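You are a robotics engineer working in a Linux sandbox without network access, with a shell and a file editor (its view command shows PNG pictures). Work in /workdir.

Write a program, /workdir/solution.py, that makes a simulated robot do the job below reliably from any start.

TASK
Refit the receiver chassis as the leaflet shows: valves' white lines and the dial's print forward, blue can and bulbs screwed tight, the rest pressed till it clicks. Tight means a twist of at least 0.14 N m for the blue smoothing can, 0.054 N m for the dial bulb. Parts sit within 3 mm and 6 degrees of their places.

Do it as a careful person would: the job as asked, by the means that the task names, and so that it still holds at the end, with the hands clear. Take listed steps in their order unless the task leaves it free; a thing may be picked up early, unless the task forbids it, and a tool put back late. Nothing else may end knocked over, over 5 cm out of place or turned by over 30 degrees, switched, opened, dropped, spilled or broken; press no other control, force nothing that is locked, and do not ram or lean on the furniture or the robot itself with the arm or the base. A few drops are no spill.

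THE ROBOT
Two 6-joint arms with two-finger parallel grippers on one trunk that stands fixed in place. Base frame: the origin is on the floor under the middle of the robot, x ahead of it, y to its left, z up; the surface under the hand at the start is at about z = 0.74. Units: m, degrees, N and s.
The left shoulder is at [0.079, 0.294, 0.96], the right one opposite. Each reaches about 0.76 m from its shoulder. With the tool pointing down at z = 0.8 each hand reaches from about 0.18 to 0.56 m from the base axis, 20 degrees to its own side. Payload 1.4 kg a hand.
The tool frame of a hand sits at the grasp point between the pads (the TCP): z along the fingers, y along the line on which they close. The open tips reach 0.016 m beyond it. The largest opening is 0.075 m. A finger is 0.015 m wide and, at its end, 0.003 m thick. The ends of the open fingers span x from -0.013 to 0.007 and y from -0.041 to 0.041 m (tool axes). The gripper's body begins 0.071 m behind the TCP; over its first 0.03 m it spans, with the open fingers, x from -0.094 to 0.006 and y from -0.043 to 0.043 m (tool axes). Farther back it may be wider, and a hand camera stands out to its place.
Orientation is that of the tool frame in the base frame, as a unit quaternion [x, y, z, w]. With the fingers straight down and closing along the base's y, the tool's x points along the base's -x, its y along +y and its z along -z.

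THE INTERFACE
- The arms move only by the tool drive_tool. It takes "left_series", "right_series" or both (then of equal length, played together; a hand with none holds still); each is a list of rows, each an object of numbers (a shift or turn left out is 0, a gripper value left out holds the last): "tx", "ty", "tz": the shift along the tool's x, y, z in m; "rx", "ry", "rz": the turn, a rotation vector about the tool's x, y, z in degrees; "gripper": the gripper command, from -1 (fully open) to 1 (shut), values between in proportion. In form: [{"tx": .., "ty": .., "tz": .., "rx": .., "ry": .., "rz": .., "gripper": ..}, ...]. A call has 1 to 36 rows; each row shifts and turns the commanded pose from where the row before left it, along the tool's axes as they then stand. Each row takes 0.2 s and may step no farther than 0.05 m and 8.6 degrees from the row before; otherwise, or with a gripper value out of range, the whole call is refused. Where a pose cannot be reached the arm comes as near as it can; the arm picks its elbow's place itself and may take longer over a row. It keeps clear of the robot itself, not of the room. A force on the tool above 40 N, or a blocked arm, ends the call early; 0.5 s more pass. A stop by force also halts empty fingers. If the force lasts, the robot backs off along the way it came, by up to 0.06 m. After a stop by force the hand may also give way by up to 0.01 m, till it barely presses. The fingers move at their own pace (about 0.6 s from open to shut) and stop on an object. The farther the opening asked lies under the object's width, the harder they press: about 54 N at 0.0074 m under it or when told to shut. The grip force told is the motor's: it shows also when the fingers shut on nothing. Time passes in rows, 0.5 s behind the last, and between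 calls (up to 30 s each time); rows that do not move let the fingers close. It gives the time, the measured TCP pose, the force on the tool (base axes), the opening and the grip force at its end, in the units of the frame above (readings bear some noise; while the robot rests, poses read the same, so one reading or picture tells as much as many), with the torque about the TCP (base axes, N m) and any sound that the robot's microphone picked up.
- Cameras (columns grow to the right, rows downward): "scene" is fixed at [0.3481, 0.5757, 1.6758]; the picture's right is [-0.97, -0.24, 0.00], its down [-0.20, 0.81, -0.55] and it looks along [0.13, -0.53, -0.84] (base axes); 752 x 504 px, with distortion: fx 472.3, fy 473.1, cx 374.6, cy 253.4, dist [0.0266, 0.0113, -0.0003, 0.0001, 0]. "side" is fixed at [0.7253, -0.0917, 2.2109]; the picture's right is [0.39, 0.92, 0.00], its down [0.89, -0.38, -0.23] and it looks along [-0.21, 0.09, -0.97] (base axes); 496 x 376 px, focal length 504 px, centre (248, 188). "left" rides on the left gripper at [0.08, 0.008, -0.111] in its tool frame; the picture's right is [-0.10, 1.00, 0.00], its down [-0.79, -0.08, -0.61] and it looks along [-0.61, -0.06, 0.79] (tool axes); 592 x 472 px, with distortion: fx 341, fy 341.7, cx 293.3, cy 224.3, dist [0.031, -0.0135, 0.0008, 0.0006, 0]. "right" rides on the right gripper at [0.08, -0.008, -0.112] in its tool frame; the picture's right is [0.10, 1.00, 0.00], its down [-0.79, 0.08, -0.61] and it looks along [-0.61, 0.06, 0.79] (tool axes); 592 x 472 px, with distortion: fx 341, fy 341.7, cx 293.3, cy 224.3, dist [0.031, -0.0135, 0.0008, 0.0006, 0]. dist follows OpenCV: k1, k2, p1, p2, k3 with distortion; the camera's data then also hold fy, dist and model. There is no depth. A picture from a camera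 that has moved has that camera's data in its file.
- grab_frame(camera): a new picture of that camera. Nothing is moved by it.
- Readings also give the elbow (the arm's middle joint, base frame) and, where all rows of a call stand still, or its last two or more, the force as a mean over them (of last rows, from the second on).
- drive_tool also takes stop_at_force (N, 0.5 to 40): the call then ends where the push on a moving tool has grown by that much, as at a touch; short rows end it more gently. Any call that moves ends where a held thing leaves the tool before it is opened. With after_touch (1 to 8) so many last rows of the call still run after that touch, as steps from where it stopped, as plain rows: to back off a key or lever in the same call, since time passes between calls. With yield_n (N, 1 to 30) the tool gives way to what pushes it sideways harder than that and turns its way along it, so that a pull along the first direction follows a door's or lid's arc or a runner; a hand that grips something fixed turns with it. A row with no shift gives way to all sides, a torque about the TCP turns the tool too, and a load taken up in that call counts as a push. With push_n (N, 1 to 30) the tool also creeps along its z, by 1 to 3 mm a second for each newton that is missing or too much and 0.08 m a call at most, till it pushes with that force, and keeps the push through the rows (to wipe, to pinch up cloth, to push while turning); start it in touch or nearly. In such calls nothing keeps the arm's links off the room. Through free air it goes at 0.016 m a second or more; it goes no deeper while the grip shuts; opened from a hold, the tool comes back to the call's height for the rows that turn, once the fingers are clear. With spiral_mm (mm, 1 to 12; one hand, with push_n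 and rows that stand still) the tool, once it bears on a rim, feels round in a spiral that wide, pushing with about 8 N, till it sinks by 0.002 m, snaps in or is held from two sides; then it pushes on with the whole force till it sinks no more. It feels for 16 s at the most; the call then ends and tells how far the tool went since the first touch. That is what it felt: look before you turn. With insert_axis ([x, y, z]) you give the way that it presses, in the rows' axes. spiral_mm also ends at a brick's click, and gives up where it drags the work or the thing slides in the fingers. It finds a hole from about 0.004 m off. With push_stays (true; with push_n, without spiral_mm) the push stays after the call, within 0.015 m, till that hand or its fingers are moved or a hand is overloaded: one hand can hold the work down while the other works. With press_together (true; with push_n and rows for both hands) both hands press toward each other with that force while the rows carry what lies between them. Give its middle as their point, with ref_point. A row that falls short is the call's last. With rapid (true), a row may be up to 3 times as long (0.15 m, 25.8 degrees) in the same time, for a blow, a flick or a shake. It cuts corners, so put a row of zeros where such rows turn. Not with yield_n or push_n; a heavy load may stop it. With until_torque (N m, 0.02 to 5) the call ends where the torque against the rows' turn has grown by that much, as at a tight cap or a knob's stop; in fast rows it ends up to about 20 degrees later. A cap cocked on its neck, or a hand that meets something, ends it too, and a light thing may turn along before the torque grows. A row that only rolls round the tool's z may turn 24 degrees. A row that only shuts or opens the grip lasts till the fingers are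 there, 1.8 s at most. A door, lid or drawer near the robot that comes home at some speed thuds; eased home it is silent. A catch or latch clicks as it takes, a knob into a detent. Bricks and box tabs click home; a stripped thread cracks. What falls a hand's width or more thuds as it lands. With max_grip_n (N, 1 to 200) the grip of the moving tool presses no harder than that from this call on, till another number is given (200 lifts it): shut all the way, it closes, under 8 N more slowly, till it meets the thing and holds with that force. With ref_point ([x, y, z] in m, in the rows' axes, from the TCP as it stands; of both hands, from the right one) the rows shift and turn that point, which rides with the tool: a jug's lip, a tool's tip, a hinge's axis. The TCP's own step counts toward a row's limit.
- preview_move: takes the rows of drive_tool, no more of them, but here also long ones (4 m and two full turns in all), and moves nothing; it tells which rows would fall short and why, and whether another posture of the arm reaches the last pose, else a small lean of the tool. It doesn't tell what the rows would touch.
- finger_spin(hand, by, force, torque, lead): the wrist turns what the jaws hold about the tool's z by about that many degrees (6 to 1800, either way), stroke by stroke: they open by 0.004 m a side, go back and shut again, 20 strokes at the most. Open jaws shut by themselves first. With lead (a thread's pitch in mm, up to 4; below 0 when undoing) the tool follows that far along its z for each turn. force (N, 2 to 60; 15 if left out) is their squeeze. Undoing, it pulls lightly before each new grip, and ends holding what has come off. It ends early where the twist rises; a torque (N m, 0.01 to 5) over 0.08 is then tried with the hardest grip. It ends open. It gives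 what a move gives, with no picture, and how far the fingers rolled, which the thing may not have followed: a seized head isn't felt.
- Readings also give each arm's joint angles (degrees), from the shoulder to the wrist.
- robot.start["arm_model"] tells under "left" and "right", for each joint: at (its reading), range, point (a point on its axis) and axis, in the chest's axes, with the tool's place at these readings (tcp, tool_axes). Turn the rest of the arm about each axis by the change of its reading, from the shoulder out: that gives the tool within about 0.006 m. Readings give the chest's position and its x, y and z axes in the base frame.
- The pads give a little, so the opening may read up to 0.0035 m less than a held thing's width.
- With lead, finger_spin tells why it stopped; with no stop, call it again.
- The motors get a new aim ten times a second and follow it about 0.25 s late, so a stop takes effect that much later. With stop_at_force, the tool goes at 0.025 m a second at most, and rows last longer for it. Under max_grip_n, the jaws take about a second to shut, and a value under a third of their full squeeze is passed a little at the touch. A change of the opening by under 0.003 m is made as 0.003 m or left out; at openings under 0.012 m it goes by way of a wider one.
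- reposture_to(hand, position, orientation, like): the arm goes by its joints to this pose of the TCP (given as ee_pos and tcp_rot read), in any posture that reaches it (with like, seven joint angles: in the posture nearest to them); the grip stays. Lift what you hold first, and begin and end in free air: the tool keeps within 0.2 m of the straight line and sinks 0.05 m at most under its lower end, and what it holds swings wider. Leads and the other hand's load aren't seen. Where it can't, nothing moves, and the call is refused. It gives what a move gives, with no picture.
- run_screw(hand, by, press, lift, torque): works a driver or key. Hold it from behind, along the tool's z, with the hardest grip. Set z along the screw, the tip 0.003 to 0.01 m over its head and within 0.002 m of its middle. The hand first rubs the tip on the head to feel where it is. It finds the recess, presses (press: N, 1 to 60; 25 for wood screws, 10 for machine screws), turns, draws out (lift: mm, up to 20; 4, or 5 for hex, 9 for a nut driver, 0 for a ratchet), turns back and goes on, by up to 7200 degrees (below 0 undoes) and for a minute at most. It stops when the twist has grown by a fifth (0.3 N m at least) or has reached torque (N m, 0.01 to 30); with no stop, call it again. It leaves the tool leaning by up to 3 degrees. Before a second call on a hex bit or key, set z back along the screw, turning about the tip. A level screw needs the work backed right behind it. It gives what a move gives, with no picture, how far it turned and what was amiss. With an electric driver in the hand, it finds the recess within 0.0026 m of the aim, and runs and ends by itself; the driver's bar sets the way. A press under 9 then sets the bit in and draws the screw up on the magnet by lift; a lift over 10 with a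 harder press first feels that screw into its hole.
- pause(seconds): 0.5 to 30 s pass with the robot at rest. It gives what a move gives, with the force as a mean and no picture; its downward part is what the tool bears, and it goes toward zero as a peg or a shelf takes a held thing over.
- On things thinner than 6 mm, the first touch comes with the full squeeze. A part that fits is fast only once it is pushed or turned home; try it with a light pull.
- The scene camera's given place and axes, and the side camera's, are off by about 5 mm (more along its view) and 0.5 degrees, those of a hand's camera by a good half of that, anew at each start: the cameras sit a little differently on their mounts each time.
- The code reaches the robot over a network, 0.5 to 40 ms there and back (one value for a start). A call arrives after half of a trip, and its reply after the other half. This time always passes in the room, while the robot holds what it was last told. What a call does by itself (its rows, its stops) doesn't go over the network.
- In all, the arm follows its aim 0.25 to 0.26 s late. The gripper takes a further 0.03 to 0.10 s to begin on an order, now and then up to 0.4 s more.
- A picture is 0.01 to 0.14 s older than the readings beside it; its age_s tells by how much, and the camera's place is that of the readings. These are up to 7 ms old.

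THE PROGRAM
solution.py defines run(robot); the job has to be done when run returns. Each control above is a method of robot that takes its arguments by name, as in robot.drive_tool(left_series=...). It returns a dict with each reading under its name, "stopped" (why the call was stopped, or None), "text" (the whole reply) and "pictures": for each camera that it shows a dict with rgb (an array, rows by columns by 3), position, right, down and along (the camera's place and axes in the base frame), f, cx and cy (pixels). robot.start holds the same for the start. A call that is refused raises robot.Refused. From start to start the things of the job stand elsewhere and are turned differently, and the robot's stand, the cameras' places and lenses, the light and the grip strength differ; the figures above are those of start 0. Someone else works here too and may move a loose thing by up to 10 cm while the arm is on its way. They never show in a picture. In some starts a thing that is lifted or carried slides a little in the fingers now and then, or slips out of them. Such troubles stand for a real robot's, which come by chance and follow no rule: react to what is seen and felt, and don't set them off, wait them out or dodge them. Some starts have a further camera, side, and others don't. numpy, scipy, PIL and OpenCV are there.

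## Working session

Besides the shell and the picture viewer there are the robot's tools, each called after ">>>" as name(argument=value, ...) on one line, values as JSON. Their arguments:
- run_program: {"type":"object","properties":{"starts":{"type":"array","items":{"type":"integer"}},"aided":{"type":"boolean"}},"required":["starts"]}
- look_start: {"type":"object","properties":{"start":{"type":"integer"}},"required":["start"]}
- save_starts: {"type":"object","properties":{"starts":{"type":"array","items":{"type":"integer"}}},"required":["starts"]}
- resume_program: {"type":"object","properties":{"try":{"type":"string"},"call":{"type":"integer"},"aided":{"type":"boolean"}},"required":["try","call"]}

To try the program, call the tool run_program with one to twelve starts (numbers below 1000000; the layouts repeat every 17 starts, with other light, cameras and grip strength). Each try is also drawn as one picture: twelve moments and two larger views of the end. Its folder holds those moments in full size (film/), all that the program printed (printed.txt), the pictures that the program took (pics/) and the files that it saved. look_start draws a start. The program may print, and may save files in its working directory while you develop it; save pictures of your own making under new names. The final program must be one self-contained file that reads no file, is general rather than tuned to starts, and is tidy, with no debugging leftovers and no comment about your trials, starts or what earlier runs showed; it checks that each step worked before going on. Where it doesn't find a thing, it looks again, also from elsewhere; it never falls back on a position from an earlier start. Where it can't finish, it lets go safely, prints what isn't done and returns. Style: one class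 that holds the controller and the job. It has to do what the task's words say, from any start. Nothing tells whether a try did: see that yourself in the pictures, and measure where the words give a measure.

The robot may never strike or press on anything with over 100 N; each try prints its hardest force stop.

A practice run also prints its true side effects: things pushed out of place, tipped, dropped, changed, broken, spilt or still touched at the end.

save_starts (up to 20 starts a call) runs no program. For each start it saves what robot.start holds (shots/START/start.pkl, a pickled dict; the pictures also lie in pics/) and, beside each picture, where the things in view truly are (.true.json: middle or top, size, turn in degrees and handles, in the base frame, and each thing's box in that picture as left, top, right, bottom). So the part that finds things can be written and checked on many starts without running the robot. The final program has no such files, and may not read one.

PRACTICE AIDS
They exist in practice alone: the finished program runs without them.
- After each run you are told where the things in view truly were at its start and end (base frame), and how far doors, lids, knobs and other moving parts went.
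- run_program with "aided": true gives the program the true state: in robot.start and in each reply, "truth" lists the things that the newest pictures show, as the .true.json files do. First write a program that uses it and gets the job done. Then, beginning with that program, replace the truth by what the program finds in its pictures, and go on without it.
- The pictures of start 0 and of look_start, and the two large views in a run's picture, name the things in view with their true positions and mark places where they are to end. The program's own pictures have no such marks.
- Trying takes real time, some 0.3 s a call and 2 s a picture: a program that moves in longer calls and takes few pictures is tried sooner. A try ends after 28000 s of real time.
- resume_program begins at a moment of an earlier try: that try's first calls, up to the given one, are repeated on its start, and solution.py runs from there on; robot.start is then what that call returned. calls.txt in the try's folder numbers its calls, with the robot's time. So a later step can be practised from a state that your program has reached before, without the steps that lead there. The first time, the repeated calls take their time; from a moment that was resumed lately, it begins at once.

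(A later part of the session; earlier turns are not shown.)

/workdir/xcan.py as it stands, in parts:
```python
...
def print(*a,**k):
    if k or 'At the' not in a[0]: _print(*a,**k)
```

>>> run_program(starts=[233,234,235,236,237,238,239,240,241,242,243,244])

```text
start 233: the program ran to its end; ended at 584 s after 190 calls; force stops 0; side effects: none; picture: runs/063_start233/film.png
truly, at the start (base frame, m): receiver chassis middle [0.594, -0.003, 0.784], turned -93.0 degrees; black dial glass middle [0.549, -0.388, 0.774], turned -147.0 degrees; red valve middle [0.504, 0.234, 0.787], turned -64.0 degrees; gold valve middle [0.44, 0.233, 0.787], turned -124.0 degrees; grey valve middle [0.504, 0.3, 0.783], turned -79.0 degrees; glass valve middle [0.568, 0.301, 0.792], turned -104.0 degrees; black valve middle [0.568, 0.235, 0.789], turned -49.0 degrees; cream tuning drum middle [0.44, 0.299, 0.758], turned -89.0 degrees; copper coil can middle [0.628, -0.225, 0.779], turned -89.0 degrees; silver valve screen middle [0.492, 0.402, 0.771], turned -79.0 degrees; copper coil can middle [0.629, -0.29, 0.779], turned -89.0 degrees; silver valve screen middle [0.648, 0.257, 0.771], turned -120.0 degrees; blue smoothing can middle [0.565, -0.292, 0.781], turned -89.0 degrees; green voltage plug middle [0.564, -0.226, 0.758], turned -89.0 degrees; dial bulb middle [0.5, -0.227, 0.761], turned -89.0 degrees; dial bulb middle [0.501, -0.293, 0.761], turned -89.0 degrees
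truly, at the end (base frame, m): receiver chassis middle [0.594, -0.002, 0.784], turned -93.0 degrees; black dial glass middle [0.549, -0.388, 0.774], turned -147.0 degrees; red valve middle [0.669, 0.122, 0.823], turned -94.0 degrees; gold valve middle [0.662, -0.008, 0.823], turned -94.0 degrees; grey valve middle [0.503, 0.3, 0.783], turned -79.0 degrees; glass valve middle [0.567, 0.3, 0.792], turned -104.0 degrees; black valve middle [0.568, 0.234, 0.789], turned -49.0 degrees; cream tuning drum middle [0.439, 0.299, 0.758], turned -89.0 degrees; copper coil can middle [0.783, -0.444, 0.757], turned 115.0 degrees; silver valve screen middle [0.669, 0.122, 0.813], turned -112.0 degrees; copper coil can middle [0.629, -0.29, 0.779], turned -89.0 degrees; silver valve screen middle [0.662, -0.008, 0.813], turned -94.0 degrees; blue smoothing can middle [0.565, -0.292, 0.781], turned -89.0 degrees; green voltage plug middle [0.564, -0.226, 0.758], turned -89.0 degrees; dial bulb middle [0.5, -0.227, 0.761], turned -89.0 degrees; dial bulb middle [0.501, -0.293, 0.761], turned -89.0 degrees
At the first coil can: the first coil can is not in the fingers.
At the first coil can: the first coil can lies where the fingers cannot take it.
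At the first coil can: the first coil can lies where the fingers cannot take it.
At the first coil can: the first coil can lies where the fingers cannot take it.
At the first coil can: the first coil can lies where the fingers cannot take it.
Not done: first coil can, second coil can, black valve, glass valve, grey valve, blue can, tuning drum, voltage plug, first bulb, second bulb, dial glass.

start 234: the program ran to its end; ended at 1220 s after 541 calls; force stops 0; side effects: none; picture: runs/063_start234/film.png
truly, at the start (base frame, m): receiver chassis middle [0.554, -0.007, 0.784], turned -92.0 degrees; black dial glass middle [0.423, -0.4, 0.774], turned -174.0 degrees; red valve middle [0.452, 0.221, 0.787], turned -58.0 degrees; gold valve middle [0.388, 0.212, 0.787], turned -118.0 degrees; grey valve middle [0.443, 0.286, 0.783], turned -73.0 degrees; glass valve middle [0.507, 0.294, 0.792], turned -98.0 degrees; black valve middle [0.515, 0.229, 0.789], turned -43.0 degrees; cream tuning drum middle [0.38, 0.278, 0.758], turned -83.0 degrees; copper coil can middle [0.575, -0.225, 0.779], turned -84.0 degrees; silver valve screen middle [0.477, 0.4, 0.771], turned -114.0 degrees; copper coil can middle [0.581, -0.29, 0.779], turned -84.0 degrees; silver valve screen middle [0.682, 0.31, 0.771], turned -80.0 degrees; blue smoothing can middle [0.518, -0.297, 0.781], turned -84.0 degrees; green voltage plug middle [0.511, -0.232, 0.758], turned -84.0 degrees; dial bulb middle [0.447, -0.238, 0.761], turned -84.0 degrees; dial bulb middle [0.454, -0.304, 0.761], turned -84.0 degrees
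truly, at the end (base frame, m): receiver chassis middle [0.554, -0.007, 0.784], turned -92.0 degrees; black dial glass middle [0.49, -0.005, 0.81], turned -92.0 degrees; red valve middle [0.625, 0.119, 0.823], turned -92.0 degrees; gold valve middle [0.622, -0.011, 0.823], turned -92.0 degrees; grey valve middle [0.556, 0.055, 0.819], turned -92.0 degrees; glass valve middle [0.554, -0.009, 0.828], turned -91.0 degrees; black valve middle [0.552, -0.073, 0.825], turned -91.0 degrees; cream tuning drum middle [0.557, 0.121, 0.823], turned -76.0 degrees; copper coil can middle [0.624, 0.054, 0.816], turned -69.0 degrees; silver valve screen middle [0.625, 0.119, 0.813], turned -148.0 degrees; copper coil can middle [0.62, -0.076, 0.816], turned -61.0 degrees; silver valve screen middle [0.622, -0.011, 0.813], turned -94.0 degrees; blue smoothing can middle [0.55, -0.137, 0.818], turned -68.0 degrees; green voltage plug middle [0.488, -0.148, 0.796], turned -84.0 degrees; dial bulb middle [0.495, 0.096, 0.812], turned -47.0 degrees; dial bulb middle [0.489, -0.108, 0.812], turned -61.0 degrees
The chassis is refitted.

start 235: the program ran to its end; ended at 1193 s after 525 calls; force stops 1, the hardest at 40 N; side effects: none; picture: runs/063_start235/film.png
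truly, at the start (base frame, m): receiver chassis middle [0.534, 0.003, 0.784], turned -90.0 degrees; black dial glass middle [0.527, -0.386, 0.774], turned -161.0 degrees; red valve middle [0.576, 0.23, 0.787], turned -72.0 degrees; gold valve middle [0.512, 0.238, 0.787], turned -132.0 degrees; grey valve middle [0.584, 0.296, 0.783], turned -87.0 degrees; glass valve middle [0.647, 0.288, 0.792], turned -112.0 degrees; black valve middle [0.639, 0.222, 0.789], turned -57.0 degrees; cream tuning drum middle [0.52, 0.304, 0.758], turned -97.0 degrees; copper coil can middle [0.531, -0.238, 0.779], turned -92.0 degrees; silver valve screen middle [0.422, 0.292, 0.771], turned -71.0 degrees; copper coil can middle [0.529, -0.304, 0.779], turned -92.0 degrees; silver valve screen middle [0.709, 0.397, 0.771], turned -75.0 degrees; blue smoothing can middle [0.465, -0.302, 0.781], turned -92.0 degrees; green voltage plug middle [0.467, -0.236, 0.758], turned -92.0 degrees; dial bulb middle [0.403, -0.234, 0.761], turned -92.0 degrees; dial bulb middle [0.401, -0.3, 0.761], turned -92.0 degrees
truly, at the end (base frame, m): receiver chassis middle [0.534, 0.002, 0.784], turned -90.0 degrees; black dial glass middle [0.47, 0.002, 0.81], turned -90.0 degrees; red valve middle [0.602, 0.131, 0.823], turned -90.0 degrees; gold valve middle [0.602, 0.001, 0.823], turned -90.0 degrees; grey valve middle [0.534, 0.064, 0.819], turned -90.0 degrees; glass valve middle [0.534, 0.0, 0.828], turned -90.0 degrees; black valve middle [0.534, -0.064, 0.825], turned -89.0 degrees; cream tuning drum middle [0.534, 0.13, 0.823], turned 30.0 degrees; copper coil can middle [0.602, 0.066, 0.816], turned -68.0 degrees; silver valve screen middle [0.602, 0.131, 0.813], turned -85.0 degrees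; copper coil can middle [0.602, -0.064, 0.816], turned -68.0 degrees; silver valve screen middle [0.602, 0.001, 0.813], turned -111.0 degrees; blue smoothing can middle [0.534, -0.128, 0.818], turned -75.0 degrees; green voltage plug middle [0.472, -0.14, 0.796], turned -90.0 degrees; dial bulb middle [0.472, 0.104, 0.812], turned -60.0 degrees; dial bulb middle [0.472, -0.1, 0.812], turned -67.0 degrees
The chassis is refitted.

start 236: the program ran to its end; ended at 1242 s after 560 calls; force stops 0; side effects: none; picture: runs/063_start236/film.png
truly, at the start (base frame, m): receiver chassis middle [0.578, -0.005, 0.784], turned -83.0 degrees; black dial glass middle [0.503, -0.397, 0.774], turned -145.0 degrees; red valve middle [0.489, 0.223, 0.787], turned -63.0 degrees; gold valve middle [0.425, 0.221, 0.787], turned -123.0 degrees; grey valve middle [0.486, 0.289, 0.783], turned -78.0 degrees; glass valve middle [0.55, 0.292, 0.792], turned -103.0 degrees; black valve middle [0.553, 0.226, 0.789], turned -48.0 degrees; cream tuning drum middle [0.422, 0.287, 0.758], turned -88.0 degrees; copper coil can middle [0.639, -0.235, 0.779], turned -92.0 degrees; silver valve screen middle [0.507, 0.394, 0.771], turned -67.0 degrees; copper coil can middle [0.637, -0.301, 0.779], turned -92.0 degrees; silver valve screen middle [0.636, 0.285, 0.771], turned -59.0 degrees; blue smoothing can middle [0.573, -0.299, 0.781], turned -92.0 degrees; green voltage plug middle [0.575, -0.233, 0.758], turned -92.0 degrees; dial bulb middle [0.511, -0.23, 0.761], turned -92.0 degrees; dial bulb middle [0.509, -0.296, 0.761], turned -92.0 degrees
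truly, at the end (base frame, m): receiver chassis middle [0.578, -0.005, 0.784], turned -83.0 degrees; black dial glass middle [0.514, -0.013, 0.81], turned -83.0 degrees; red valve middle [0.631, 0.13, 0.823], turned -83.0 degrees; gold valve middle [0.646, 0.001, 0.823], turned -83.0 degrees; grey valve middle [0.571, 0.056, 0.819], turned -83.0 degrees; glass valve middle [0.579, -0.007, 0.828], turned -79.0 degrees; black valve middle [0.586, -0.071, 0.825], turned -83.0 degrees; cream tuning drum middle [0.563, 0.122, 0.823], turned -121.0 degrees; copper coil can middle [0.638, 0.065, 0.816], turned -83.0 degrees; silver valve screen middle [0.631, 0.13, 0.813], turned -92.0 degrees; copper coil can middle [0.654, -0.064, 0.816], turned -68.0 degrees; silver valve screen middle [0.646, 0.001, 0.813], turned -24.0 degrees; blue smoothing can middle [0.594, -0.134, 0.818], turned -76.0 degrees; green voltage plug middle [0.533, -0.153, 0.796], turned -61.0 degrees; dial bulb middle [0.505, 0.089, 0.812], turned -61.0 degrees; dial bulb middle [0.529, -0.114, 0.812], turned -68.0 degrees
The chassis is refitted.

start 237: the program ran to its end; ended at 1253 s after 569 calls; force stops 1, the hardest at 40 N; side effects: none; picture: runs/063_start237/film.png
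truly, at the start (base frame, m): receiver chassis middle [0.559, 0.005, 0.784], turned -90.0 degrees; black dial glass middle [0.613, -0.404, 0.774], turned -154.0 degrees; red valve middle [0.493, 0.227, 0.787], turned -63.0 degrees; gold valve middle [0.429, 0.224, 0.787], turned -123.0 degrees; grey valve middle [0.49, 0.293, 0.783], turned -78.0 degrees; glass valve middle [0.554, 0.295, 0.792], turned -103.0 degrees; black valve middle [0.557, 0.229, 0.789], turned -48.0 degrees; cream tuning drum middle [0.426, 0.29, 0.758], turned -88.0 degrees; copper coil can middle [0.536, -0.221, 0.779], turned -88.0 degrees; silver valve screen middle [0.425, 0.381, 0.771], turned -105.0 degrees; copper coil can middle [0.538, -0.287, 0.779], turned -88.0 degrees; silver valve screen middle [0.626, 0.404, 0.771], turned -59.0 degrees; blue smoothing can middle [0.474, -0.289, 0.781], turned -88.0 degrees; green voltage plug middle [0.472, -0.223, 0.758], turned -88.0 degrees; dial bulb middle [0.408, -0.225, 0.761], turned -88.0 degrees; dial bulb middle [0.41, -0.291, 0.761], turned -88.0 degrees
truly, at the end (base frame, m): receiver chassis middle [0.559, 0.005, 0.784], turned -90.0 degrees; black dial glass middle [0.495, 0.004, 0.81], turned -90.0 degrees; red valve middle [0.627, 0.132, 0.823], turned -91.0 degrees; gold valve middle [0.627, 0.003, 0.823], turned -90.0 degrees; grey valve middle [0.559, 0.067, 0.819], turned -90.0 degrees; glass valve middle [0.559, 0.003, 0.828], turned -90.0 degrees; black valve middle [0.559, -0.061, 0.825], turned -90.0 degrees; cream tuning drum middle [0.559, 0.133, 0.823], turned -97.0 degrees; copper coil can middle [0.627, 0.068, 0.816], turned -61.0 degrees; silver valve screen middle [0.627, 0.132, 0.813], turned -133.0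 degrees; copper coil can middle [0.627, -0.062, 0.816], turned -68.0 degrees; silver valve screen middle [0.627, 0.003, 0.813], turned -98.0 degrees; blue smoothing can middle [0.558, -0.125, 0.818], turned -76.0 degrees; green voltage plug middle [0.496, -0.137, 0.796], turned -91.0 degrees; dial bulb middle [0.497, 0.107, 0.812], turned -53.0 degrees; dial bulb middle [0.497, -0.097, 0.812], turned -67.0 degrees
The chassis is refitted.

start 238: the program ran to its end; ended at 1368 s after 612 calls; force stops 0; side effects: none; picture: runs/063_start238/film.png
truly, at the start (base frame, m): receiver chassis middle [0.605, -0.013, 0.784], turned -91.0 degrees; black dial glass middle [0.596, -0.407, 0.774], turned -157.0 degrees; red valve middle [0.475, 0.218, 0.787], turned -72.0 degrees; gold valve middle [0.411, 0.226, 0.787], turned -132.0 degrees; grey valve middle [0.483, 0.284, 0.783], turned -87.0 degrees; glass valve middle [0.546, 0.276, 0.792], turned -112.0 degrees; black valve middle [0.538, 0.21, 0.789], turned -57.0 degrees; cream tuning drum middle [0.419, 0.292, 0.758], turned -97.0 degrees; copper coil can middle [0.632, -0.223, 0.779], turned -87.0 degrees; silver valve screen middle [0.423, 0.385, 0.771], turned -58.0 degrees; copper coil can middle [0.636, -0.289, 0.779], turned -87.0 degrees; silver valve screen middle [0.669, 0.343, 0.771], turned -74.0 degrees; blue smoothing can middle [0.572, -0.293, 0.781], turned -87.0 degrees; green voltage plug middle [0.569, -0.227, 0.758], turned -87.0 degrees; dial bulb middle [0.505, -0.23, 0.761], turned -87.0 degrees; dial bulb middle [0.509, -0.296, 0.761], turned -87.0 degrees
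truly, at the end (base frame, m): receiver chassis middle [0.604, -0.013, 0.784], turned -91.0 degrees; black dial glass middle [0.54, -0.012, 0.81], turned -91.0 degrees; red valve middle [0.674, 0.114, 0.823], turned -91.0 degrees; gold valve middle [0.672, -0.016, 0.823], turned -91.0 degrees; grey valve middle [0.605, 0.049, 0.819], turned -91.0 degrees; glass valve middle [0.604, -0.015, 0.828], turned -91.0 degrees; black valve middle [0.603, -0.079, 0.825], turned -91.0 degrees; cream tuning drum middle [0.607, 0.115, 0.823], turned -114.0 degrees; copper coil can middle [0.673, 0.048, 0.816], turned -62.0 degrees; silver valve screen middle [0.675, 0.113, 0.813], turned -90.0 degrees; copper coil can middle [0.671, -0.081, 0.816], turned -68.0 degrees; silver valve screen middle [0.672, -0.017, 0.813], turned -84.0 degrees; blue smoothing can middle [0.602, -0.143, 0.818], turned -76.0 degrees; green voltage plug middle [0.539, -0.154, 0.796], turned -76.0 degrees; dial bulb middle [0.544, 0.09, 0.812], turned -62.0 degrees; dial bulb middle [0.54, -0.114, 0.812], turned -68.0 degrees
At the dial glass: the dial glass does not go down in its clips.
The chassis is refitted.

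start 239: the program ran to its end; ended at 1213 s after 531 calls; force stops 0; side effects: none; picture: runs/063_start239/film.png
truly, at the start (base frame, m): receiver chassis middle [0.557, -0.008, 0.784], turned -89.0 degrees; black dial glass middle [0.464, -0.386, 0.774], turned 177.0 degrees; red valve middle [0.506, 0.225, 0.787], turned -75.0 degrees; gold valve middle [0.443, 0.235, 0.787], turned -135.0 degrees; grey valve middle [0.517, 0.29, 0.783], turned -90.0 degrees; glass valve middle [0.58, 0.279, 0.792], turned -115.0 degrees; black valve middle [0.569, 0.214, 0.789], turned -60.0 degrees; cream tuning drum middle [0.454, 0.3, 0.758], turned -100.0 degrees; copper coil can middle [0.619, -0.232, 0.779], turned -94.0 degrees; silver valve screen middle [0.448, 0.388, 0.771], turned -89.0 degrees; copper coil can middle [0.615, -0.298, 0.779], turned -94.0 degrees; silver valve screen middle [0.666, 0.339, 0.771], turned -96.0 degrees; blue smoothing can middle [0.551, -0.294, 0.781], turned -94.0 degrees; green voltage plug middle [0.555, -0.228, 0.758], turned -94.0 degrees; dial bulb middle [0.491, -0.224, 0.761], turned -94.0 degrees; dial bulb middle [0.487, -0.29, 0.761], turned -94.0 degrees
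truly, at the end (base frame, m): receiver chassis middle [0.557, -0.008, 0.784], turned -89.0 degrees; black dial glass middle [0.493, -0.009, 0.81], turned -89.0 degrees; red valve middle [0.623, 0.121, 0.823], turned -90.0 degrees; gold valve middle [0.625, -0.009, 0.823], turned -89.0 degrees; grey valve middle [0.556, 0.054, 0.819], turned -89.0 degrees; glass valve middle [0.557, -0.01, 0.828], turned -89.0 degrees; black valve middle [0.558, -0.074, 0.825], turned -89.0 degrees; cream tuning drum middle [0.555, 0.12, 0.823], turned -104.0 degrees; copper coil can middle [0.624, 0.056, 0.816], turned -90.0 degrees; silver valve screen middle [0.623, 0.121, 0.813], turned -119.0 degrees; copper coil can middle [0.626, -0.074, 0.816], turned -75.0 degrees; silver valve screen middle [0.625, -0.009, 0.813], turned -110.0 degrees; blue smoothing can middle [0.559, -0.138, 0.818], turned -82.0 degrees; green voltage plug middle [0.497, -0.151, 0.796], turned -59.0 degrees; dial bulb middle [0.493, 0.093, 0.812], turned -67.0 degrees; dial bulb middle [0.496, -0.111, 0.812], turned -75.0 degrees
The chassis is refitted.

start 240: the program ran to its end; ended at 1197 s after 537 calls; force stops 0; side effects: none; picture: runs/063_start240/film.png
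truly, at the start (base frame, m): receiver chassis middle [0.528, -0.003, 0.784], turned -87.0 degrees; black dial glass middle [0.461, -0.401, 0.774], turned -154.0 degrees; red valve middle [0.543, 0.222, 0.787], turned -64.0 degrees; gold valve middle [0.479, 0.221, 0.787], turned -124.0 degrees; grey valve middle [0.541, 0.288, 0.783], turned -79.0 degrees; glass valve middle [0.605, 0.289, 0.792], turned -104.0 degrees; black valve middle [0.607, 0.223, 0.789], turned -49.0 degrees; cream tuning drum middle [0.477, 0.287, 0.758], turned -89.0 degrees; copper coil can middle [0.562, -0.226, 0.779], turned -91.0 degrees; silver valve screen middle [0.453, 0.362, 0.771], turned -93.0 degrees; copper coil can middle [0.561, -0.292, 0.779], turned -91.0 degrees; silver valve screen middle [0.703, 0.371, 0.771], turned -78.0 degrees; blue smoothing can middle [0.497, -0.291, 0.781], turned -91.0 degrees; green voltage plug middle [0.498, -0.225, 0.758], turned -91.0 degrees; dial bulb middle [0.434, -0.223, 0.761], turned -91.0 degrees; dial bulb middle [0.433, -0.289, 0.761], turned -91.0 degrees
truly, at the end (base frame, m): receiver chassis middle [0.527, -0.003, 0.784], turned -87.0 degrees; black dial glass middle [0.463, -0.007, 0.81], turned -87.0 degrees; red valve middle [0.59, 0.128, 0.823], turned -87.0 degrees; gold valve middle [0.595, -0.002, 0.823], turned -87.0 degrees; grey valve middle [0.525, 0.059, 0.819], turned -87.0 degrees; glass valve middle [0.528, -0.005, 0.828], turned -87.0 degrees; black valve middle [0.531, -0.069, 0.825], turned -87.0 degrees; cream tuning drum middle [0.522, 0.125, 0.823], turned 153.0 degrees; copper coil can middle [0.593, 0.063, 0.816], turned -88.0 degrees; silver valve screen middle [0.59, 0.128, 0.813], turned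 -121.0 degrees; copper coil can middle [0.598, -0.067, 0.816], turned -65.0 degrees; silver valve screen middle [0.596, -0.002, 0.813], turned -115.0 degrees; blue smoothing can middle [0.533, -0.133, 0.818], turned -72.0 degrees; green voltage plug middle [0.472, -0.148, 0.796], turned -88.0 degrees; dial bulb middle [0.461, 0.096, 0.812], turned -58.0 degrees; dial bulb middle [0.47, -0.108, 0.812], turned -58.0 degrees
The chassis is refitted.

start 241: the program ran to its end; ended at 1293 s after 580 calls; force stops 0; side effects: none; picture: runs/063_start241/film.png
truly, at the start (base frame, m): receiver chassis middle [0.606, -0.011, 0.784], turned -93.0 degrees; black dial glass middle [0.503, -0.393, 0.774], turned -169.0 degrees; red valve middle [0.507, 0.234, 0.787], turned -70.0 degrees; gold valve middle [0.443, 0.24, 0.787], turned -130.0 degrees; grey valve middle [0.513, 0.3, 0.783], turned -85.0 degrees; glass valve middle [0.577, 0.294, 0.792], turned -110.0 degrees; black valve middle [0.571, 0.228, 0.789], turned -55.0 degrees; cream tuning drum middle [0.449, 0.306, 0.758], turned -95.0 degrees; copper coil can middle [0.58, -0.235, 0.779], turned -90.0 degrees; silver valve screen middle [0.517, 0.415, 0.771], turned -97.0 degrees; copper coil can middle [0.58, -0.301, 0.779], turned -90.0 degrees; silver valve screen middle [0.626, 0.412, 0.771], turned -108.0 degrees; blue smoothing can middle [0.516, -0.301, 0.781], turned -90.0 degrees; green voltage plug middle [0.516, -0.235, 0.758], turned -90.0 degrees; dial bulb middle [0.452, -0.235, 0.761], turned -90.0 degrees; dial bulb middle [0.452, -0.301, 0.761], turned -90.0 degrees
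truly, at the end (base frame, m): receiver chassis middle [0.606, -0.011, 0.784], turned -93.0 degrees; black dial glass middle [0.541, -0.008, 0.81], turned -92.0 degrees; red valve middle [0.679, 0.114, 0.823], turned -93.0 degrees; gold valve middle [0.673, -0.016, 0.823], turned -92.0 degrees; grey valve middle [0.608, 0.052, 0.819], turned -93.0 degrees; glass valve middle [0.605, -0.012, 0.828], turned -92.0 degrees; black valve middle [0.602, -0.076, 0.825], turned -93.0 degrees; cream tuning drum middle [0.611, 0.117, 0.823], turned -108.0 degrees; copper coil can middle [0.676, 0.049, 0.816], turned -47.0 degrees; silver valve screen middle [0.679, 0.114, 0.813], turned -130.0 degrees; copper coil can middle [0.67, -0.081, 0.816], turned -70.0 degrees; silver valve screen middle [0.673, -0.016, 0.813], turned -131.0 degrees; blue smoothing can middle [0.6, -0.14, 0.818], turned -70.0 degrees; green voltage plug middle [0.537, -0.15, 0.796], turned -82.0 degrees; dial bulb middle [0.548, 0.094, 0.812], turned -56.0 degrees; dial bulb middle [0.539, -0.11, 0.812], turned -70.0 degrees
The chassis is refitted.

start 242: the program ran to its end; ended at 1165 s after 506 calls; force stops 0; side effects: none; picture: runs/063_start242/film.png
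truly, at the start (base frame, m): receiver chassis middle [0.532, 0.009, 0.784], turned -89.0 degrees; black dial glass middle [0.522, -0.401, 0.774], turned -149.0 degrees; red valve middle [0.518, 0.227, 0.787], turned -67.0 degrees; gold valve middle [0.454, 0.228, 0.787], turned -127.0 degrees; grey valve middle [0.52, 0.292, 0.783], turned -82.0 degrees; glass valve middle [0.584, 0.291, 0.792], turned -107.0 degrees; black valve middle [0.582, 0.225, 0.789], turned -52.0 degrees; cream tuning drum middle [0.457, 0.294, 0.758], turned -92.0 degrees; copper coil can middle [0.594, -0.228, 0.779], turned -102.0 degrees; silver valve screen middle [0.495, 0.378, 0.771], turned -117.0 degrees; copper coil can middle [0.58, -0.293, 0.779], turned -102.0 degrees; silver valve screen middle [0.698, 0.261, 0.771], turned -55.0 degrees; blue smoothing can middle [0.518, -0.28, 0.781], turned -102.0 degrees; green voltage plug middle [0.531, -0.215, 0.758], turned -102.0 degrees; dial bulb middle [0.468, -0.202, 0.761], turned -102.0 degrees; dial bulb middle [0.455, -0.267, 0.761], turned -102.0 degrees
truly, at the end (base frame, m): receiver chassis middle [0.532, 0.009, 0.784], turned -89.0 degrees; black dial glass middle [0.468, 0.008, 0.81], turned -89.0 degrees; red valve middle [0.599, 0.138, 0.823], turned -90.0 degrees; gold valve middle [0.6, 0.008, 0.823], turned -90.0 degrees; grey valve middle [0.531, 0.071, 0.819], turned -89.0 degrees; glass valve middle [0.532, 0.007, 0.828], turned -89.0 degrees; black valve middle [0.533, -0.057, 0.825], turned -89.0 degrees; cream tuning drum middle [0.531, 0.137, 0.823], turned 1.0 degrees; copper coil can middle [0.599, 0.073, 0.816], turned -97.0 degrees; silver valve screen middle [0.599, 0.138, 0.813], turned -140.0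 degrees; copper coil can middle [0.601, -0.057, 0.816], turned -83.0 degrees; silver valve screen middle [0.6, 0.008, 0.813], turned -48.0 degrees; blue smoothing can middle [0.534, -0.121, 0.818], turned -89.0 degrees; green voltage plug middle [0.472, -0.134, 0.796], turned -104.0 degrees; dial bulb middle [0.469, 0.11, 0.812], turned -67.0 degrees; dial bulb middle [0.471, -0.094, 0.812], turned -75.0 degrees
The chassis is refitted.

start 243: the program ran to its end; ended at 1508 s after 633 calls; force stops 0; side effects: none; picture: runs/063_start243/film.png
truly, at the start (base frame, m): receiver chassis middle [0.525, -0.005, 0.784], turned -90.0 degrees; black dial glass middle [0.596, -0.381, 0.774], turned -158.0 degrees; red valve middle [0.512, 0.223, 0.787], turned -69.0 degrees; gold valve middle [0.448, 0.227, 0.787], turned -129.0 degrees; grey valve middle [0.517, 0.288, 0.783], turned -84.0 degrees; glass valve middle [0.58, 0.284, 0.792], turned -109.0 degrees; black valve middle [0.576, 0.218, 0.789], turned -54.0 degrees; cream tuning drum middle [0.453, 0.293, 0.758], turned -94.0 degrees; copper coil can middle [0.59, -0.232, 0.779], turned -95.0 degrees; silver valve screen middle [0.487, 0.378, 0.771], turned -105.0 degrees; copper coil can middle [0.584, -0.297, 0.779], turned -95.0 degrees; silver valve screen middle [0.616, 0.411, 0.771], turned -118.0 degrees; blue smoothing can middle [0.52, -0.292, 0.781], turned -95.0 degrees; green voltage plug middle [0.526, -0.226, 0.758], turned -95.0 degrees; dial bulb middle [0.462, -0.221, 0.761], turned -95.0 degrees; dial bulb middle [0.457, -0.287, 0.761], turned -95.0 degrees
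truly, at the end (base frame, m): receiver chassis middle [0.525, -0.005, 0.784], turned -90.0 degrees; black dial glass middle [0.461, -0.006, 0.81], turned -90.0 degrees; red valve middle [0.593, 0.123, 0.823], turned -90.0 degrees; gold valve middle [0.593, -0.007, 0.823], turned -90.0 degrees; grey valve middle [0.525, 0.057, 0.819], turned -90.0 degrees; glass valve middle [0.525, -0.007, 0.828], turned -89.0 degrees; black valve middle [0.526, -0.071, 0.825], turned -89.0 degrees; cream tuning drum middle [0.525, 0.123, 0.823], turned 150.0 degrees; copper coil can middle [0.593, 0.058, 0.816], turned -97.0 degrees; silver valve screen middle [0.593, 0.123, 0.813], turned -127.0 degrees; copper coil can middle [0.594, -0.072, 0.816], turned -75.0 degrees; silver valve screen middle [0.593, -0.007, 0.813], turned -165.0 degrees; blue smoothing can middle [0.526, -0.135, 0.818], turned -162.0 degrees; green voltage plug middle [0.464, -0.147, 0.796], turned -97.0 degrees; dial bulb middle [0.463, 0.097, 0.812], turned -60.0 degrees; dial bulb middle [0.464, -0.107, 0.812], turned -68.0 degrees
At the blue can: the blue can is not in the fingers.
At the blue can: the blue can is not where it was.
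The chassis is refitted.

start 244: the program ran to its end; ended at 1228 s after 544 calls; force stops 0; side effects: none; picture: runs/063_start244/film.png
truly, at the start (base frame, m): receiver chassis middle [0.546, -0.01, 0.784], turned -94.0 degrees; black dial glass middle [0.509, -0.412, 0.774], turned -157.0 degrees; red valve middle [0.497, 0.224, 0.787], turned -68.0 degrees; gold valve middle [0.433, 0.227, 0.787], turned -128.0 degrees; grey valve middle [0.501, 0.29, 0.783], turned -83.0 degrees; glass valve middle [0.565, 0.286, 0.792], turned -108.0 degrees; black valve middle [0.561, 0.22, 0.789], turned -53.0 degrees; cream tuning drum middle [0.437, 0.293, 0.758], turned -93.0 degrees; copper coil can middle [0.601, -0.239, 0.779], turned -95.0 degrees; silver valve screen middle [0.474, 0.403, 0.771], turned -58.0 degrees; copper coil can middle [0.595, -0.304, 0.779], turned -95.0 degrees; silver valve screen middle [0.555, 0.359, 0.771], turned -81.0 degrees; blue smoothing can middle [0.531, -0.299, 0.781], turned -95.0 degrees; green voltage plug middle [0.537, -0.233, 0.758], turned -95.0 degrees; dial bulb middle [0.473, -0.228, 0.761], turned -95.0 degrees; dial bulb middle [0.468, -0.294, 0.761], turned -95.0 degrees
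truly, at the end (base frame, m): receiver chassis middle [0.546, -0.01, 0.784], turned -94.0 degrees; black dial glass middle [0.482, -0.006, 0.81], turned -94.0 degrees; red valve middle [0.623, 0.113, 0.823], turned -94.0 degrees; gold valve middle [0.614, -0.016, 0.823], turned -94.0 degrees; grey valve middle [0.55, 0.052, 0.819], turned -93.0 degrees; glass valve middle [0.545, -0.01, 0.829], turned -94.0 degrees; black valve middle [0.542, -0.076, 0.825], turned -94.0 degrees; cream tuning drum middle [0.555, 0.118, 0.823], turned -101.0 degrees; copper coil can middle [0.618, 0.048, 0.816], turned -101.0 degrees; silver valve screen middle [0.623, 0.113, 0.813], turned -92.0 degrees; copper coil can middle [0.61, -0.081, 0.816], turned -79.0 degrees; silver valve screen middle [0.614, -0.016, 0.813], turned -93.0 degrees; blue smoothing can middle [0.538, -0.14, 0.818], turned -86.0 degrees; green voltage plug middle [0.475, -0.148, 0.796], turned -101.0 degrees; dial bulb middle [0.491, 0.096, 0.812], turned -65.0 degrees; dial bulb middle [0.478, -0.108, 0.812], turned -72.0 degrees
The chassis is refitted.
```

```bash
cd /workdir; md5sum solution.py final_063.py; ls runs/063_start233 runs/063_start244; cat > res.py <<'EOF'
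import numpy as np
# chassis x y yaw | dial red gold grey glass black (x y yaw) | drum coil screen coil screen blue plug bulb bulb (x y)
R={234:"554 -7 -92|490 -5 -92 625 119 -92 622 -11 -92 556 55 -92 554 -9 -91 552 -73 -91|557 121 624 54 625 119 620 -76 622 -11 550 -137 488 -148 495 96 489 -108",
235:"534 2 -90|470 2 -90 602 131 -90 602 1 -90 534 64 -90 534 0 -90 534 -64 -89|534 130 602 66 602 131 602 -64 602 1 534 -128 472 -140 472 104 472 -100",
236:"578 -5 -83|514 -13 -83 631 130 -83 646 1 -83 571 56 -83 579 -7 -79 586 -71 -83|563 122 638 65 631 130 654 -64 646 1 594 -134 533 -153 505 89 529 -114",
237:"559 5 -90|495 4 -90 627 132 -91 627 3 -90 559 67 -90 559 3 -90 559 -61 -90|559 133 627 68 627 132 627 -62 627 3 558 -125 496 -137 497 107 497 -97",
238:"604 -13 -91|540 -12 -91 674 114 -91 672 -16 -91 605 49 -91 604 -15 -91 603 -79 -91|607 115 673 48 675 113 671 -81 672 -17 602 -143 539 -154 544 90 540 -114",
239:"557 -8 -89|493 -9 -89 623 121 -90 625 -9 -89 556 54 -89 557 -10 -89 558 -74 -89|555 120 624 56 623 121 626 -74 625 -9 559 -138 497 -151 493 93 496 -111",
240:"527 -3 -87|463 -7 -87 590 128 -87 595 -2 -87 525 59 -87 528 -5 -87 531 -69 -87|522 125 593 63 590 128 598 -67 596 -2 533 -133 472 -148 461 96 470 -108",
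241:"606 -11 -93|541 -8 -92 679 114 -93 673 -16 -92 608 52 -93 605 -12 -92 602 -76 -93|611 117 676 49 679 114 670 -81 673 -16 600 -140 537 -150 548 94 539 -110",
242:"532 9 -89|468 8 -89 599 138 -90 600 8 -90 531 71 -89 532 7 -89 533 -57 -89|531 137 599 73 599 138 601 -57 600 8 534 -121 472 -134 469 110 471 -94",
243:"525 -5 -90|461 -6 -90 593 123 -90 593 -7 -90 525 57 -90 525 -7 -89 526 -71 -89|525 123 593 58 593 123 594 -72 593 -7 526 -135 464 -147 463 97 464 -107",
244:"546 -10 -94|482 -6 -94 623 113 -94 614 -16 -94 550 52 -93 545 -10 -94 542 -76 -94|555 118 618 48 623 113 610 -81 614 -16 538 -140 475 -148 491 96 478 -108"}
S=np.array([(-73.3,0),(58.7,128),(58.7,-2),(-9.3,62),(-9.3,-2),(-9.3,-66),(-9.3,128),(58.7,63),(58.7,128),(58.7,-67.1),(58.7,-2),(-9.3,-130),(-71.3,-142),(-71.3,102),(-71.3,-102)])+(9.3,0)
for k,t in R.items():
    c,a,b=[np.array(p.split(),float) for p in t.split('|')]; a=a.reshape(-1,3); P=np.vstack([a[:,:2],b.reshape(-1,2)]); w=np.radians(c[2]+90)
    E=S@np.array([[np.cos(w),np.sin(w)],[-np.sin(w),np.cos(w)]])+c[:2]
    print(k,'worst offset %.1f mm'%np.hypot(*(P-E).T).max(),'worst keyed turn %.0f deg'%abs(a[:,2]-c[2]).max())
EOF
python res.py
```

```text
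f2fab65ac68fdf93d886cc20615d29ab  solution.py
f2fab65ac68fdf93d886cc20615d29ab  final_063.py
runs/063_start233:
calls.txt
film
film.png
pics
printed.txt
solution.py

runs/063_start244:
calls.txt
film
film.png
pics
printed.txt
solution.py
234 worst offset 1.6 mm worst keyed turn 1 deg
235 worst offset 1.1 mm worst keyed turn 1 deg
236 worst offset 1.2 mm worst keyed turn 4 deg
237 worst offset 1.0 mm worst keyed turn 1 deg
238 worst offset 1.1 mm worst keyed turn 0 deg
239 worst offset 0.8 mm worst keyed turn 1 deg
240 worst offset 1.8 mm worst keyed turn 0 deg
241 worst offset 1.8 mm worst keyed turn 1 deg
242 worst offset 1.3 mm worst keyed turn 1 deg
243 worst offset 1.0 mm worst keyed turn 1 deg
244 worst offset 2.2 mm worst keyed turn 1 deg
```

View /workdir/runs/063_start233/film.png

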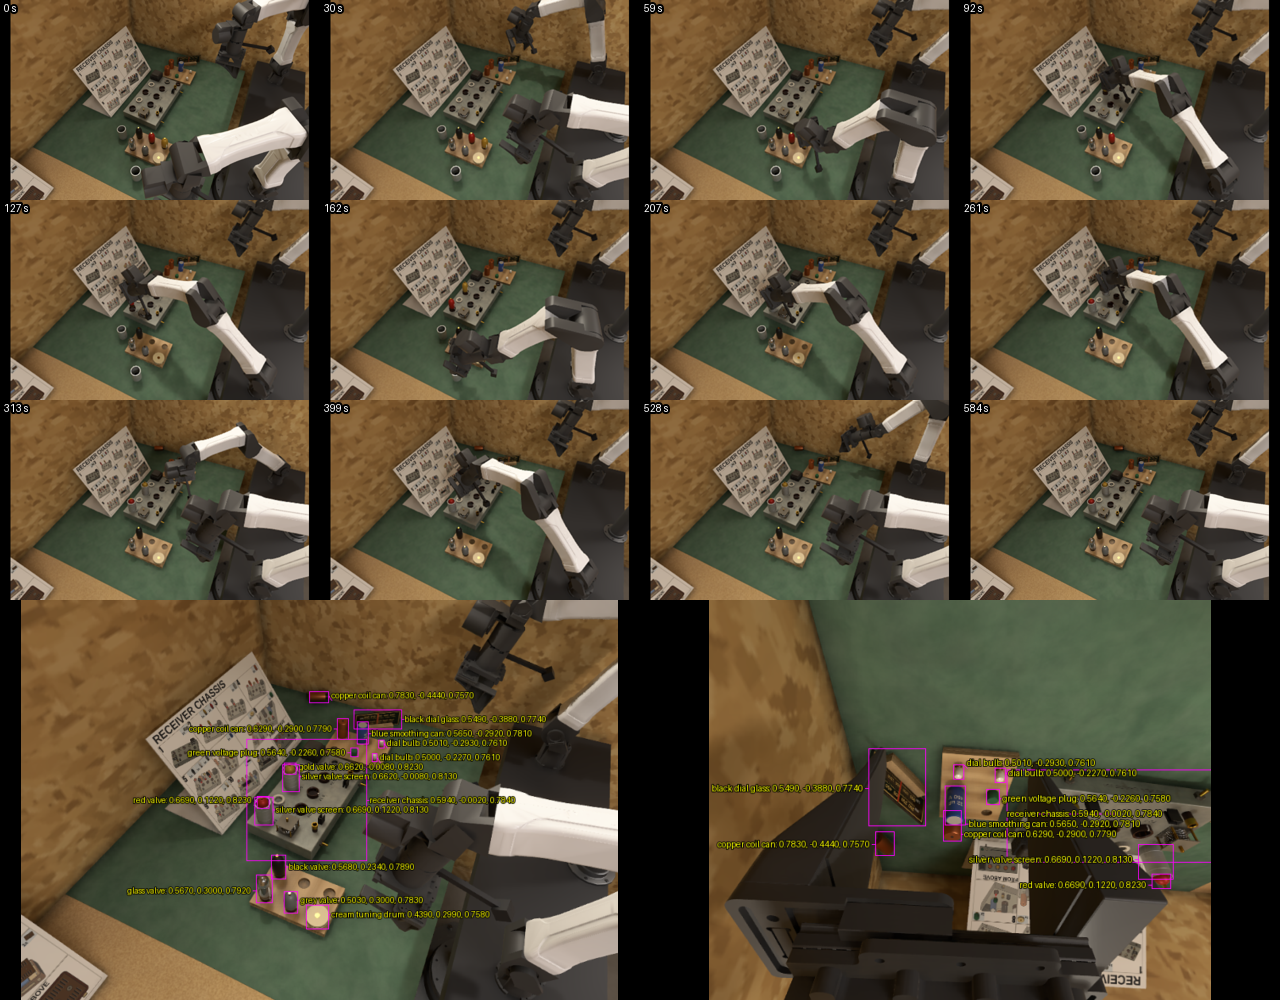

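View /workdir/runs/063_start244/film.png

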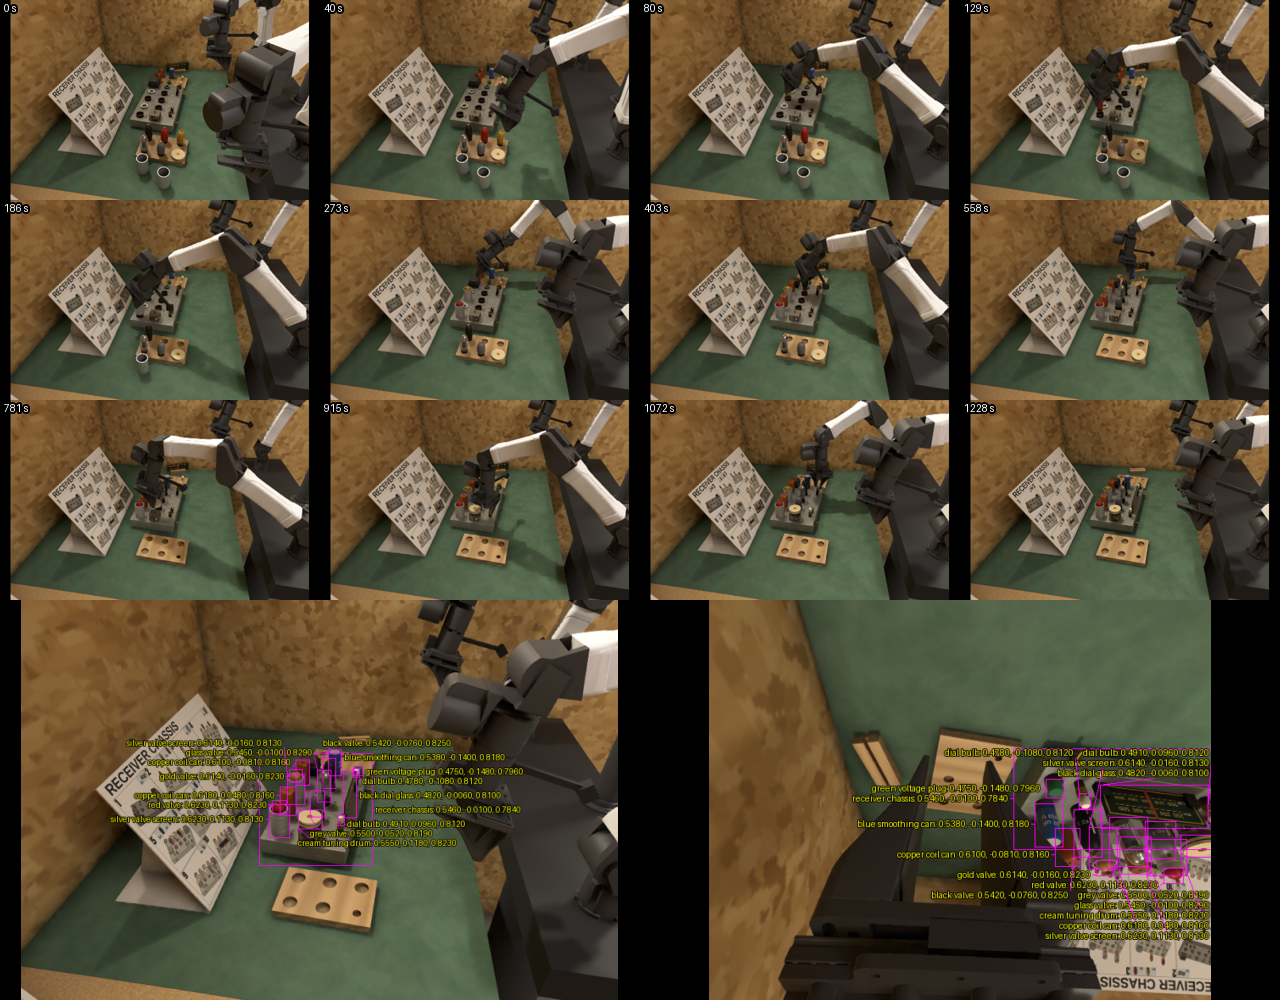

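```bash
cd /workdir; head -5 runs/063_start244/calls.txt | cut -c1-250; grep -n -i "snap\|click" runs/063_start244/calls.txt | cut -c1-200 | head -20; wc -l runs/063_start244/calls.txt; ls runs/063_start244/pics | wc -l; ls runs/063_start244/pics | tail -8; grep -h "true glass valve" runs/058_*/log.txt | tail -30 | cut -c1-170
```

```text
1 3.2 s drive_tool
2 6.8 s drive_tool
3 6.8 s grab_frame
4 6.9 s grab_frame
5 16.8 s drive_tool
544 runs/063_start244/calls.txt
390
592_right.json
592_right.png
593_left.json
593_left.png
596_right.json
596_right.png
597_left.json
597_left.png
   true glass valve [562 288 819] foot/top [0.773, 0.866] yaw -18.0 tilt 1 | believed [561.5 282.6 819.2] yaw -18.3 tilt 1.1 
   true glass valve [543 -9 862] foot/top [0.816, 0.908] yaw -4.0 tilt 0 | believed [540.6 -13.0 862.5] yaw -4.0 tilt 0.2 
   true glass valve [545 -11 843] foot/top [0.797, 0.889] yaw -3.0 tilt 0 | believed [542.7 -14.3 843.2] yaw -4.0 tilt 0.3 
   true glass valve [544 -11 842] foot/top [0.796, 0.888] yaw -4.0 tilt 0 | believed [541.6 -14.9 842.3] yaw -4.2 tilt 0.2 
   true glass valve [546 -10 845] foot/top [0.799, 0.892] yaw -3.0 tilt 1 | believed [543.7 -13.8 845.6] yaw -4.0 tilt 0.2 
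   true glass valve [544 -11 842] foot/top [0.796, 0.888] yaw -3.0 tilt 0 | believed [542.1 -14.7 842.4] yaw -3.9 tilt 0.3 
   true glass valve [546 -12 837] foot/top [0.791, 0.884] yaw -3.0 tilt 1 | believed [543.3 -15.3 837.6] yaw -3.7 tilt 0.3 
   true glass valve [546 -12 828] foot/top [0.782, 0.874] yaw -3.0 tilt 0 | believed [543.1 -15.3 828.7] yaw -3.9 tilt 0.1 
   true glass valve [552 295 818] foot/top [0.772, 0.865] yaw -21.0 tilt 1 | believed [562.1 298.1 818.5] yaw -20.1 tilt 0.6 
   true glass valve [562 -1 860] foot/top [0.814, 0.906] yaw 1.0 tilt 0 | believed [573.2 3.1 860.2] yaw 0.9 tilt 0.1 
   true glass valve [563 -2 846] foot/top [0.8, 0.892] yaw 1.0 tilt 0 | believed [574.1 1.7 846.5] yaw 1.0 tilt 0.4 
   true glass valve [564 -3 837] foot/top [0.791, 0.883] yaw 1.0 tilt 0 | believed [575.1 1.5 837.3] yaw 0.8 tilt 0.6 
   true glass valve [563 -2 828] foot/top [0.782, 0.874] yaw 1.0 tilt 0 | believed [574.3 2.0 828.9] yaw 1.1 tilt 0.0 
```

```bash
cd /workdir && md5sum solution.py final_063.py && wc -l solution.py && python3 -m py_compile solution.py && echo ok && grep -n "open(\|\.save(\|imwrite\|truth\|np.load\|pickle" solution.py | head; grep -n "^class \|^def " solution.py
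```

```text
f2fab65ac68fdf93d886cc20615d29ab  solution.py
f2fab65ac68fdf93d886cc20615d29ab  final_063.py
1950 solution.py
ok
30:def rot(vector):
34:def rotvec(matrix):
38:def frame(rotation=None, origin=(0, 0, 0)):
46:def level(origin, yaw=0.0):
51:def inv(pose):
55:def carry(pose, points):
59:def nudge(six):
64:def as_six(pose):
68:def adjoint(pose):
74:def shifted(pose, by):
78:def apart(first, second):
84:def heading_of(vector):
88:def yaw_of(pose):
92:def tilt_of(pose):
96:def wrap(degrees):
100:def length(vectors):
104:def lattice(reaches, step):
109:def unit(vectors):
117:def edge_rows(points, tangents, first, second, crease, step):
122:def lathe(colour, profile, at=(0, 0, 0), trust=1.0, shiny=False):
153:def hull(colour, corners, trust=1.0):
174:def block(colour, xs, ys, zs, at=(0, 0, 0), trust=1.0):
178:def hit_solid(solid, eye, rays):
206:def cast(scene, rays, light=UP):
225:def contour(solid, eye):
248:def make_view(picture, camera):
258:def softened(view, blur):
267:def painted_out(view, points):
275:def project(view, points):
285:def lens_slope(view, points):
291:def rays_of(view, pixels):
297:def in_picture(view, pixels, margin=3):
301:def sample(image, pixels):
305:def expected_edges(view, scene, name, spacing):
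335:def edge_response(view, edges, pixels, strict=False):
345:def match_edges(view, edges, pixels, reach):
358:def tone(colours):
364:def studied(view, scene, camera):
379:def likeness(view, shape, pose, shifts):
414:def make_arm(model, chest):
424:def chain(arm, joints):
435:def joint_terms(arm, joints):
445:def solve_arm(arm, pose):
466:def limb(arm, pose):
472:def bent(arm, aim, by=0):
479:def shaken(arm, aims):
486:def loaded(arm, aim, force, point):
492:def is_tight(twists, wanted):
498:def leaning(yaw, lean):
503:def reading(reply, hand):
507:def other_than(hand):
511:def fingers_of(hand):
515:def straight(start, end, step, turn=7):
523:def swung(arm, start, end, step, turn=7):
535:def eased(arm, pose, point, spare):
546:def raised(arm, pose, height):
565:def white_line(top):
570:def valve(colour, height):
602:def part(shape, hand, seat, rest, rim, width, grip, pad=4, over=0, span=0, keyed=False, twist=0.0,
649:def tray_shape(rack):
657:def chassis_shape():
681:def finger_shape(side):
696:def fixture(shape, hands, xs, ys, yaws=(0, -22, 22)):
716:def outline_points(shape, every):
728:def hand_points(gap):
734:def distance_to(solid, points):
744:def clearance(obstacles, points, enough=0.05):
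755:def hold_on(spec, lean, turn, back=0):
762:def ways_to_hold(spec, pose):
780:def swivelled(pose, spec, degrees):
786:def middle_of(shape):
790:def upended(shape, pose):
795:def tipped(shape, middle, tilt, yaw):
800:def resting(shape, spot, tilt, yaw):
806:def likeliest(views, shape, poses, shifts):
818:def pinned_down(views, shape, middle):
831:class Trouble(Exception):
835:class Halted(Trouble):
839:class ChassisRefit:
1949:def run(robot):
```

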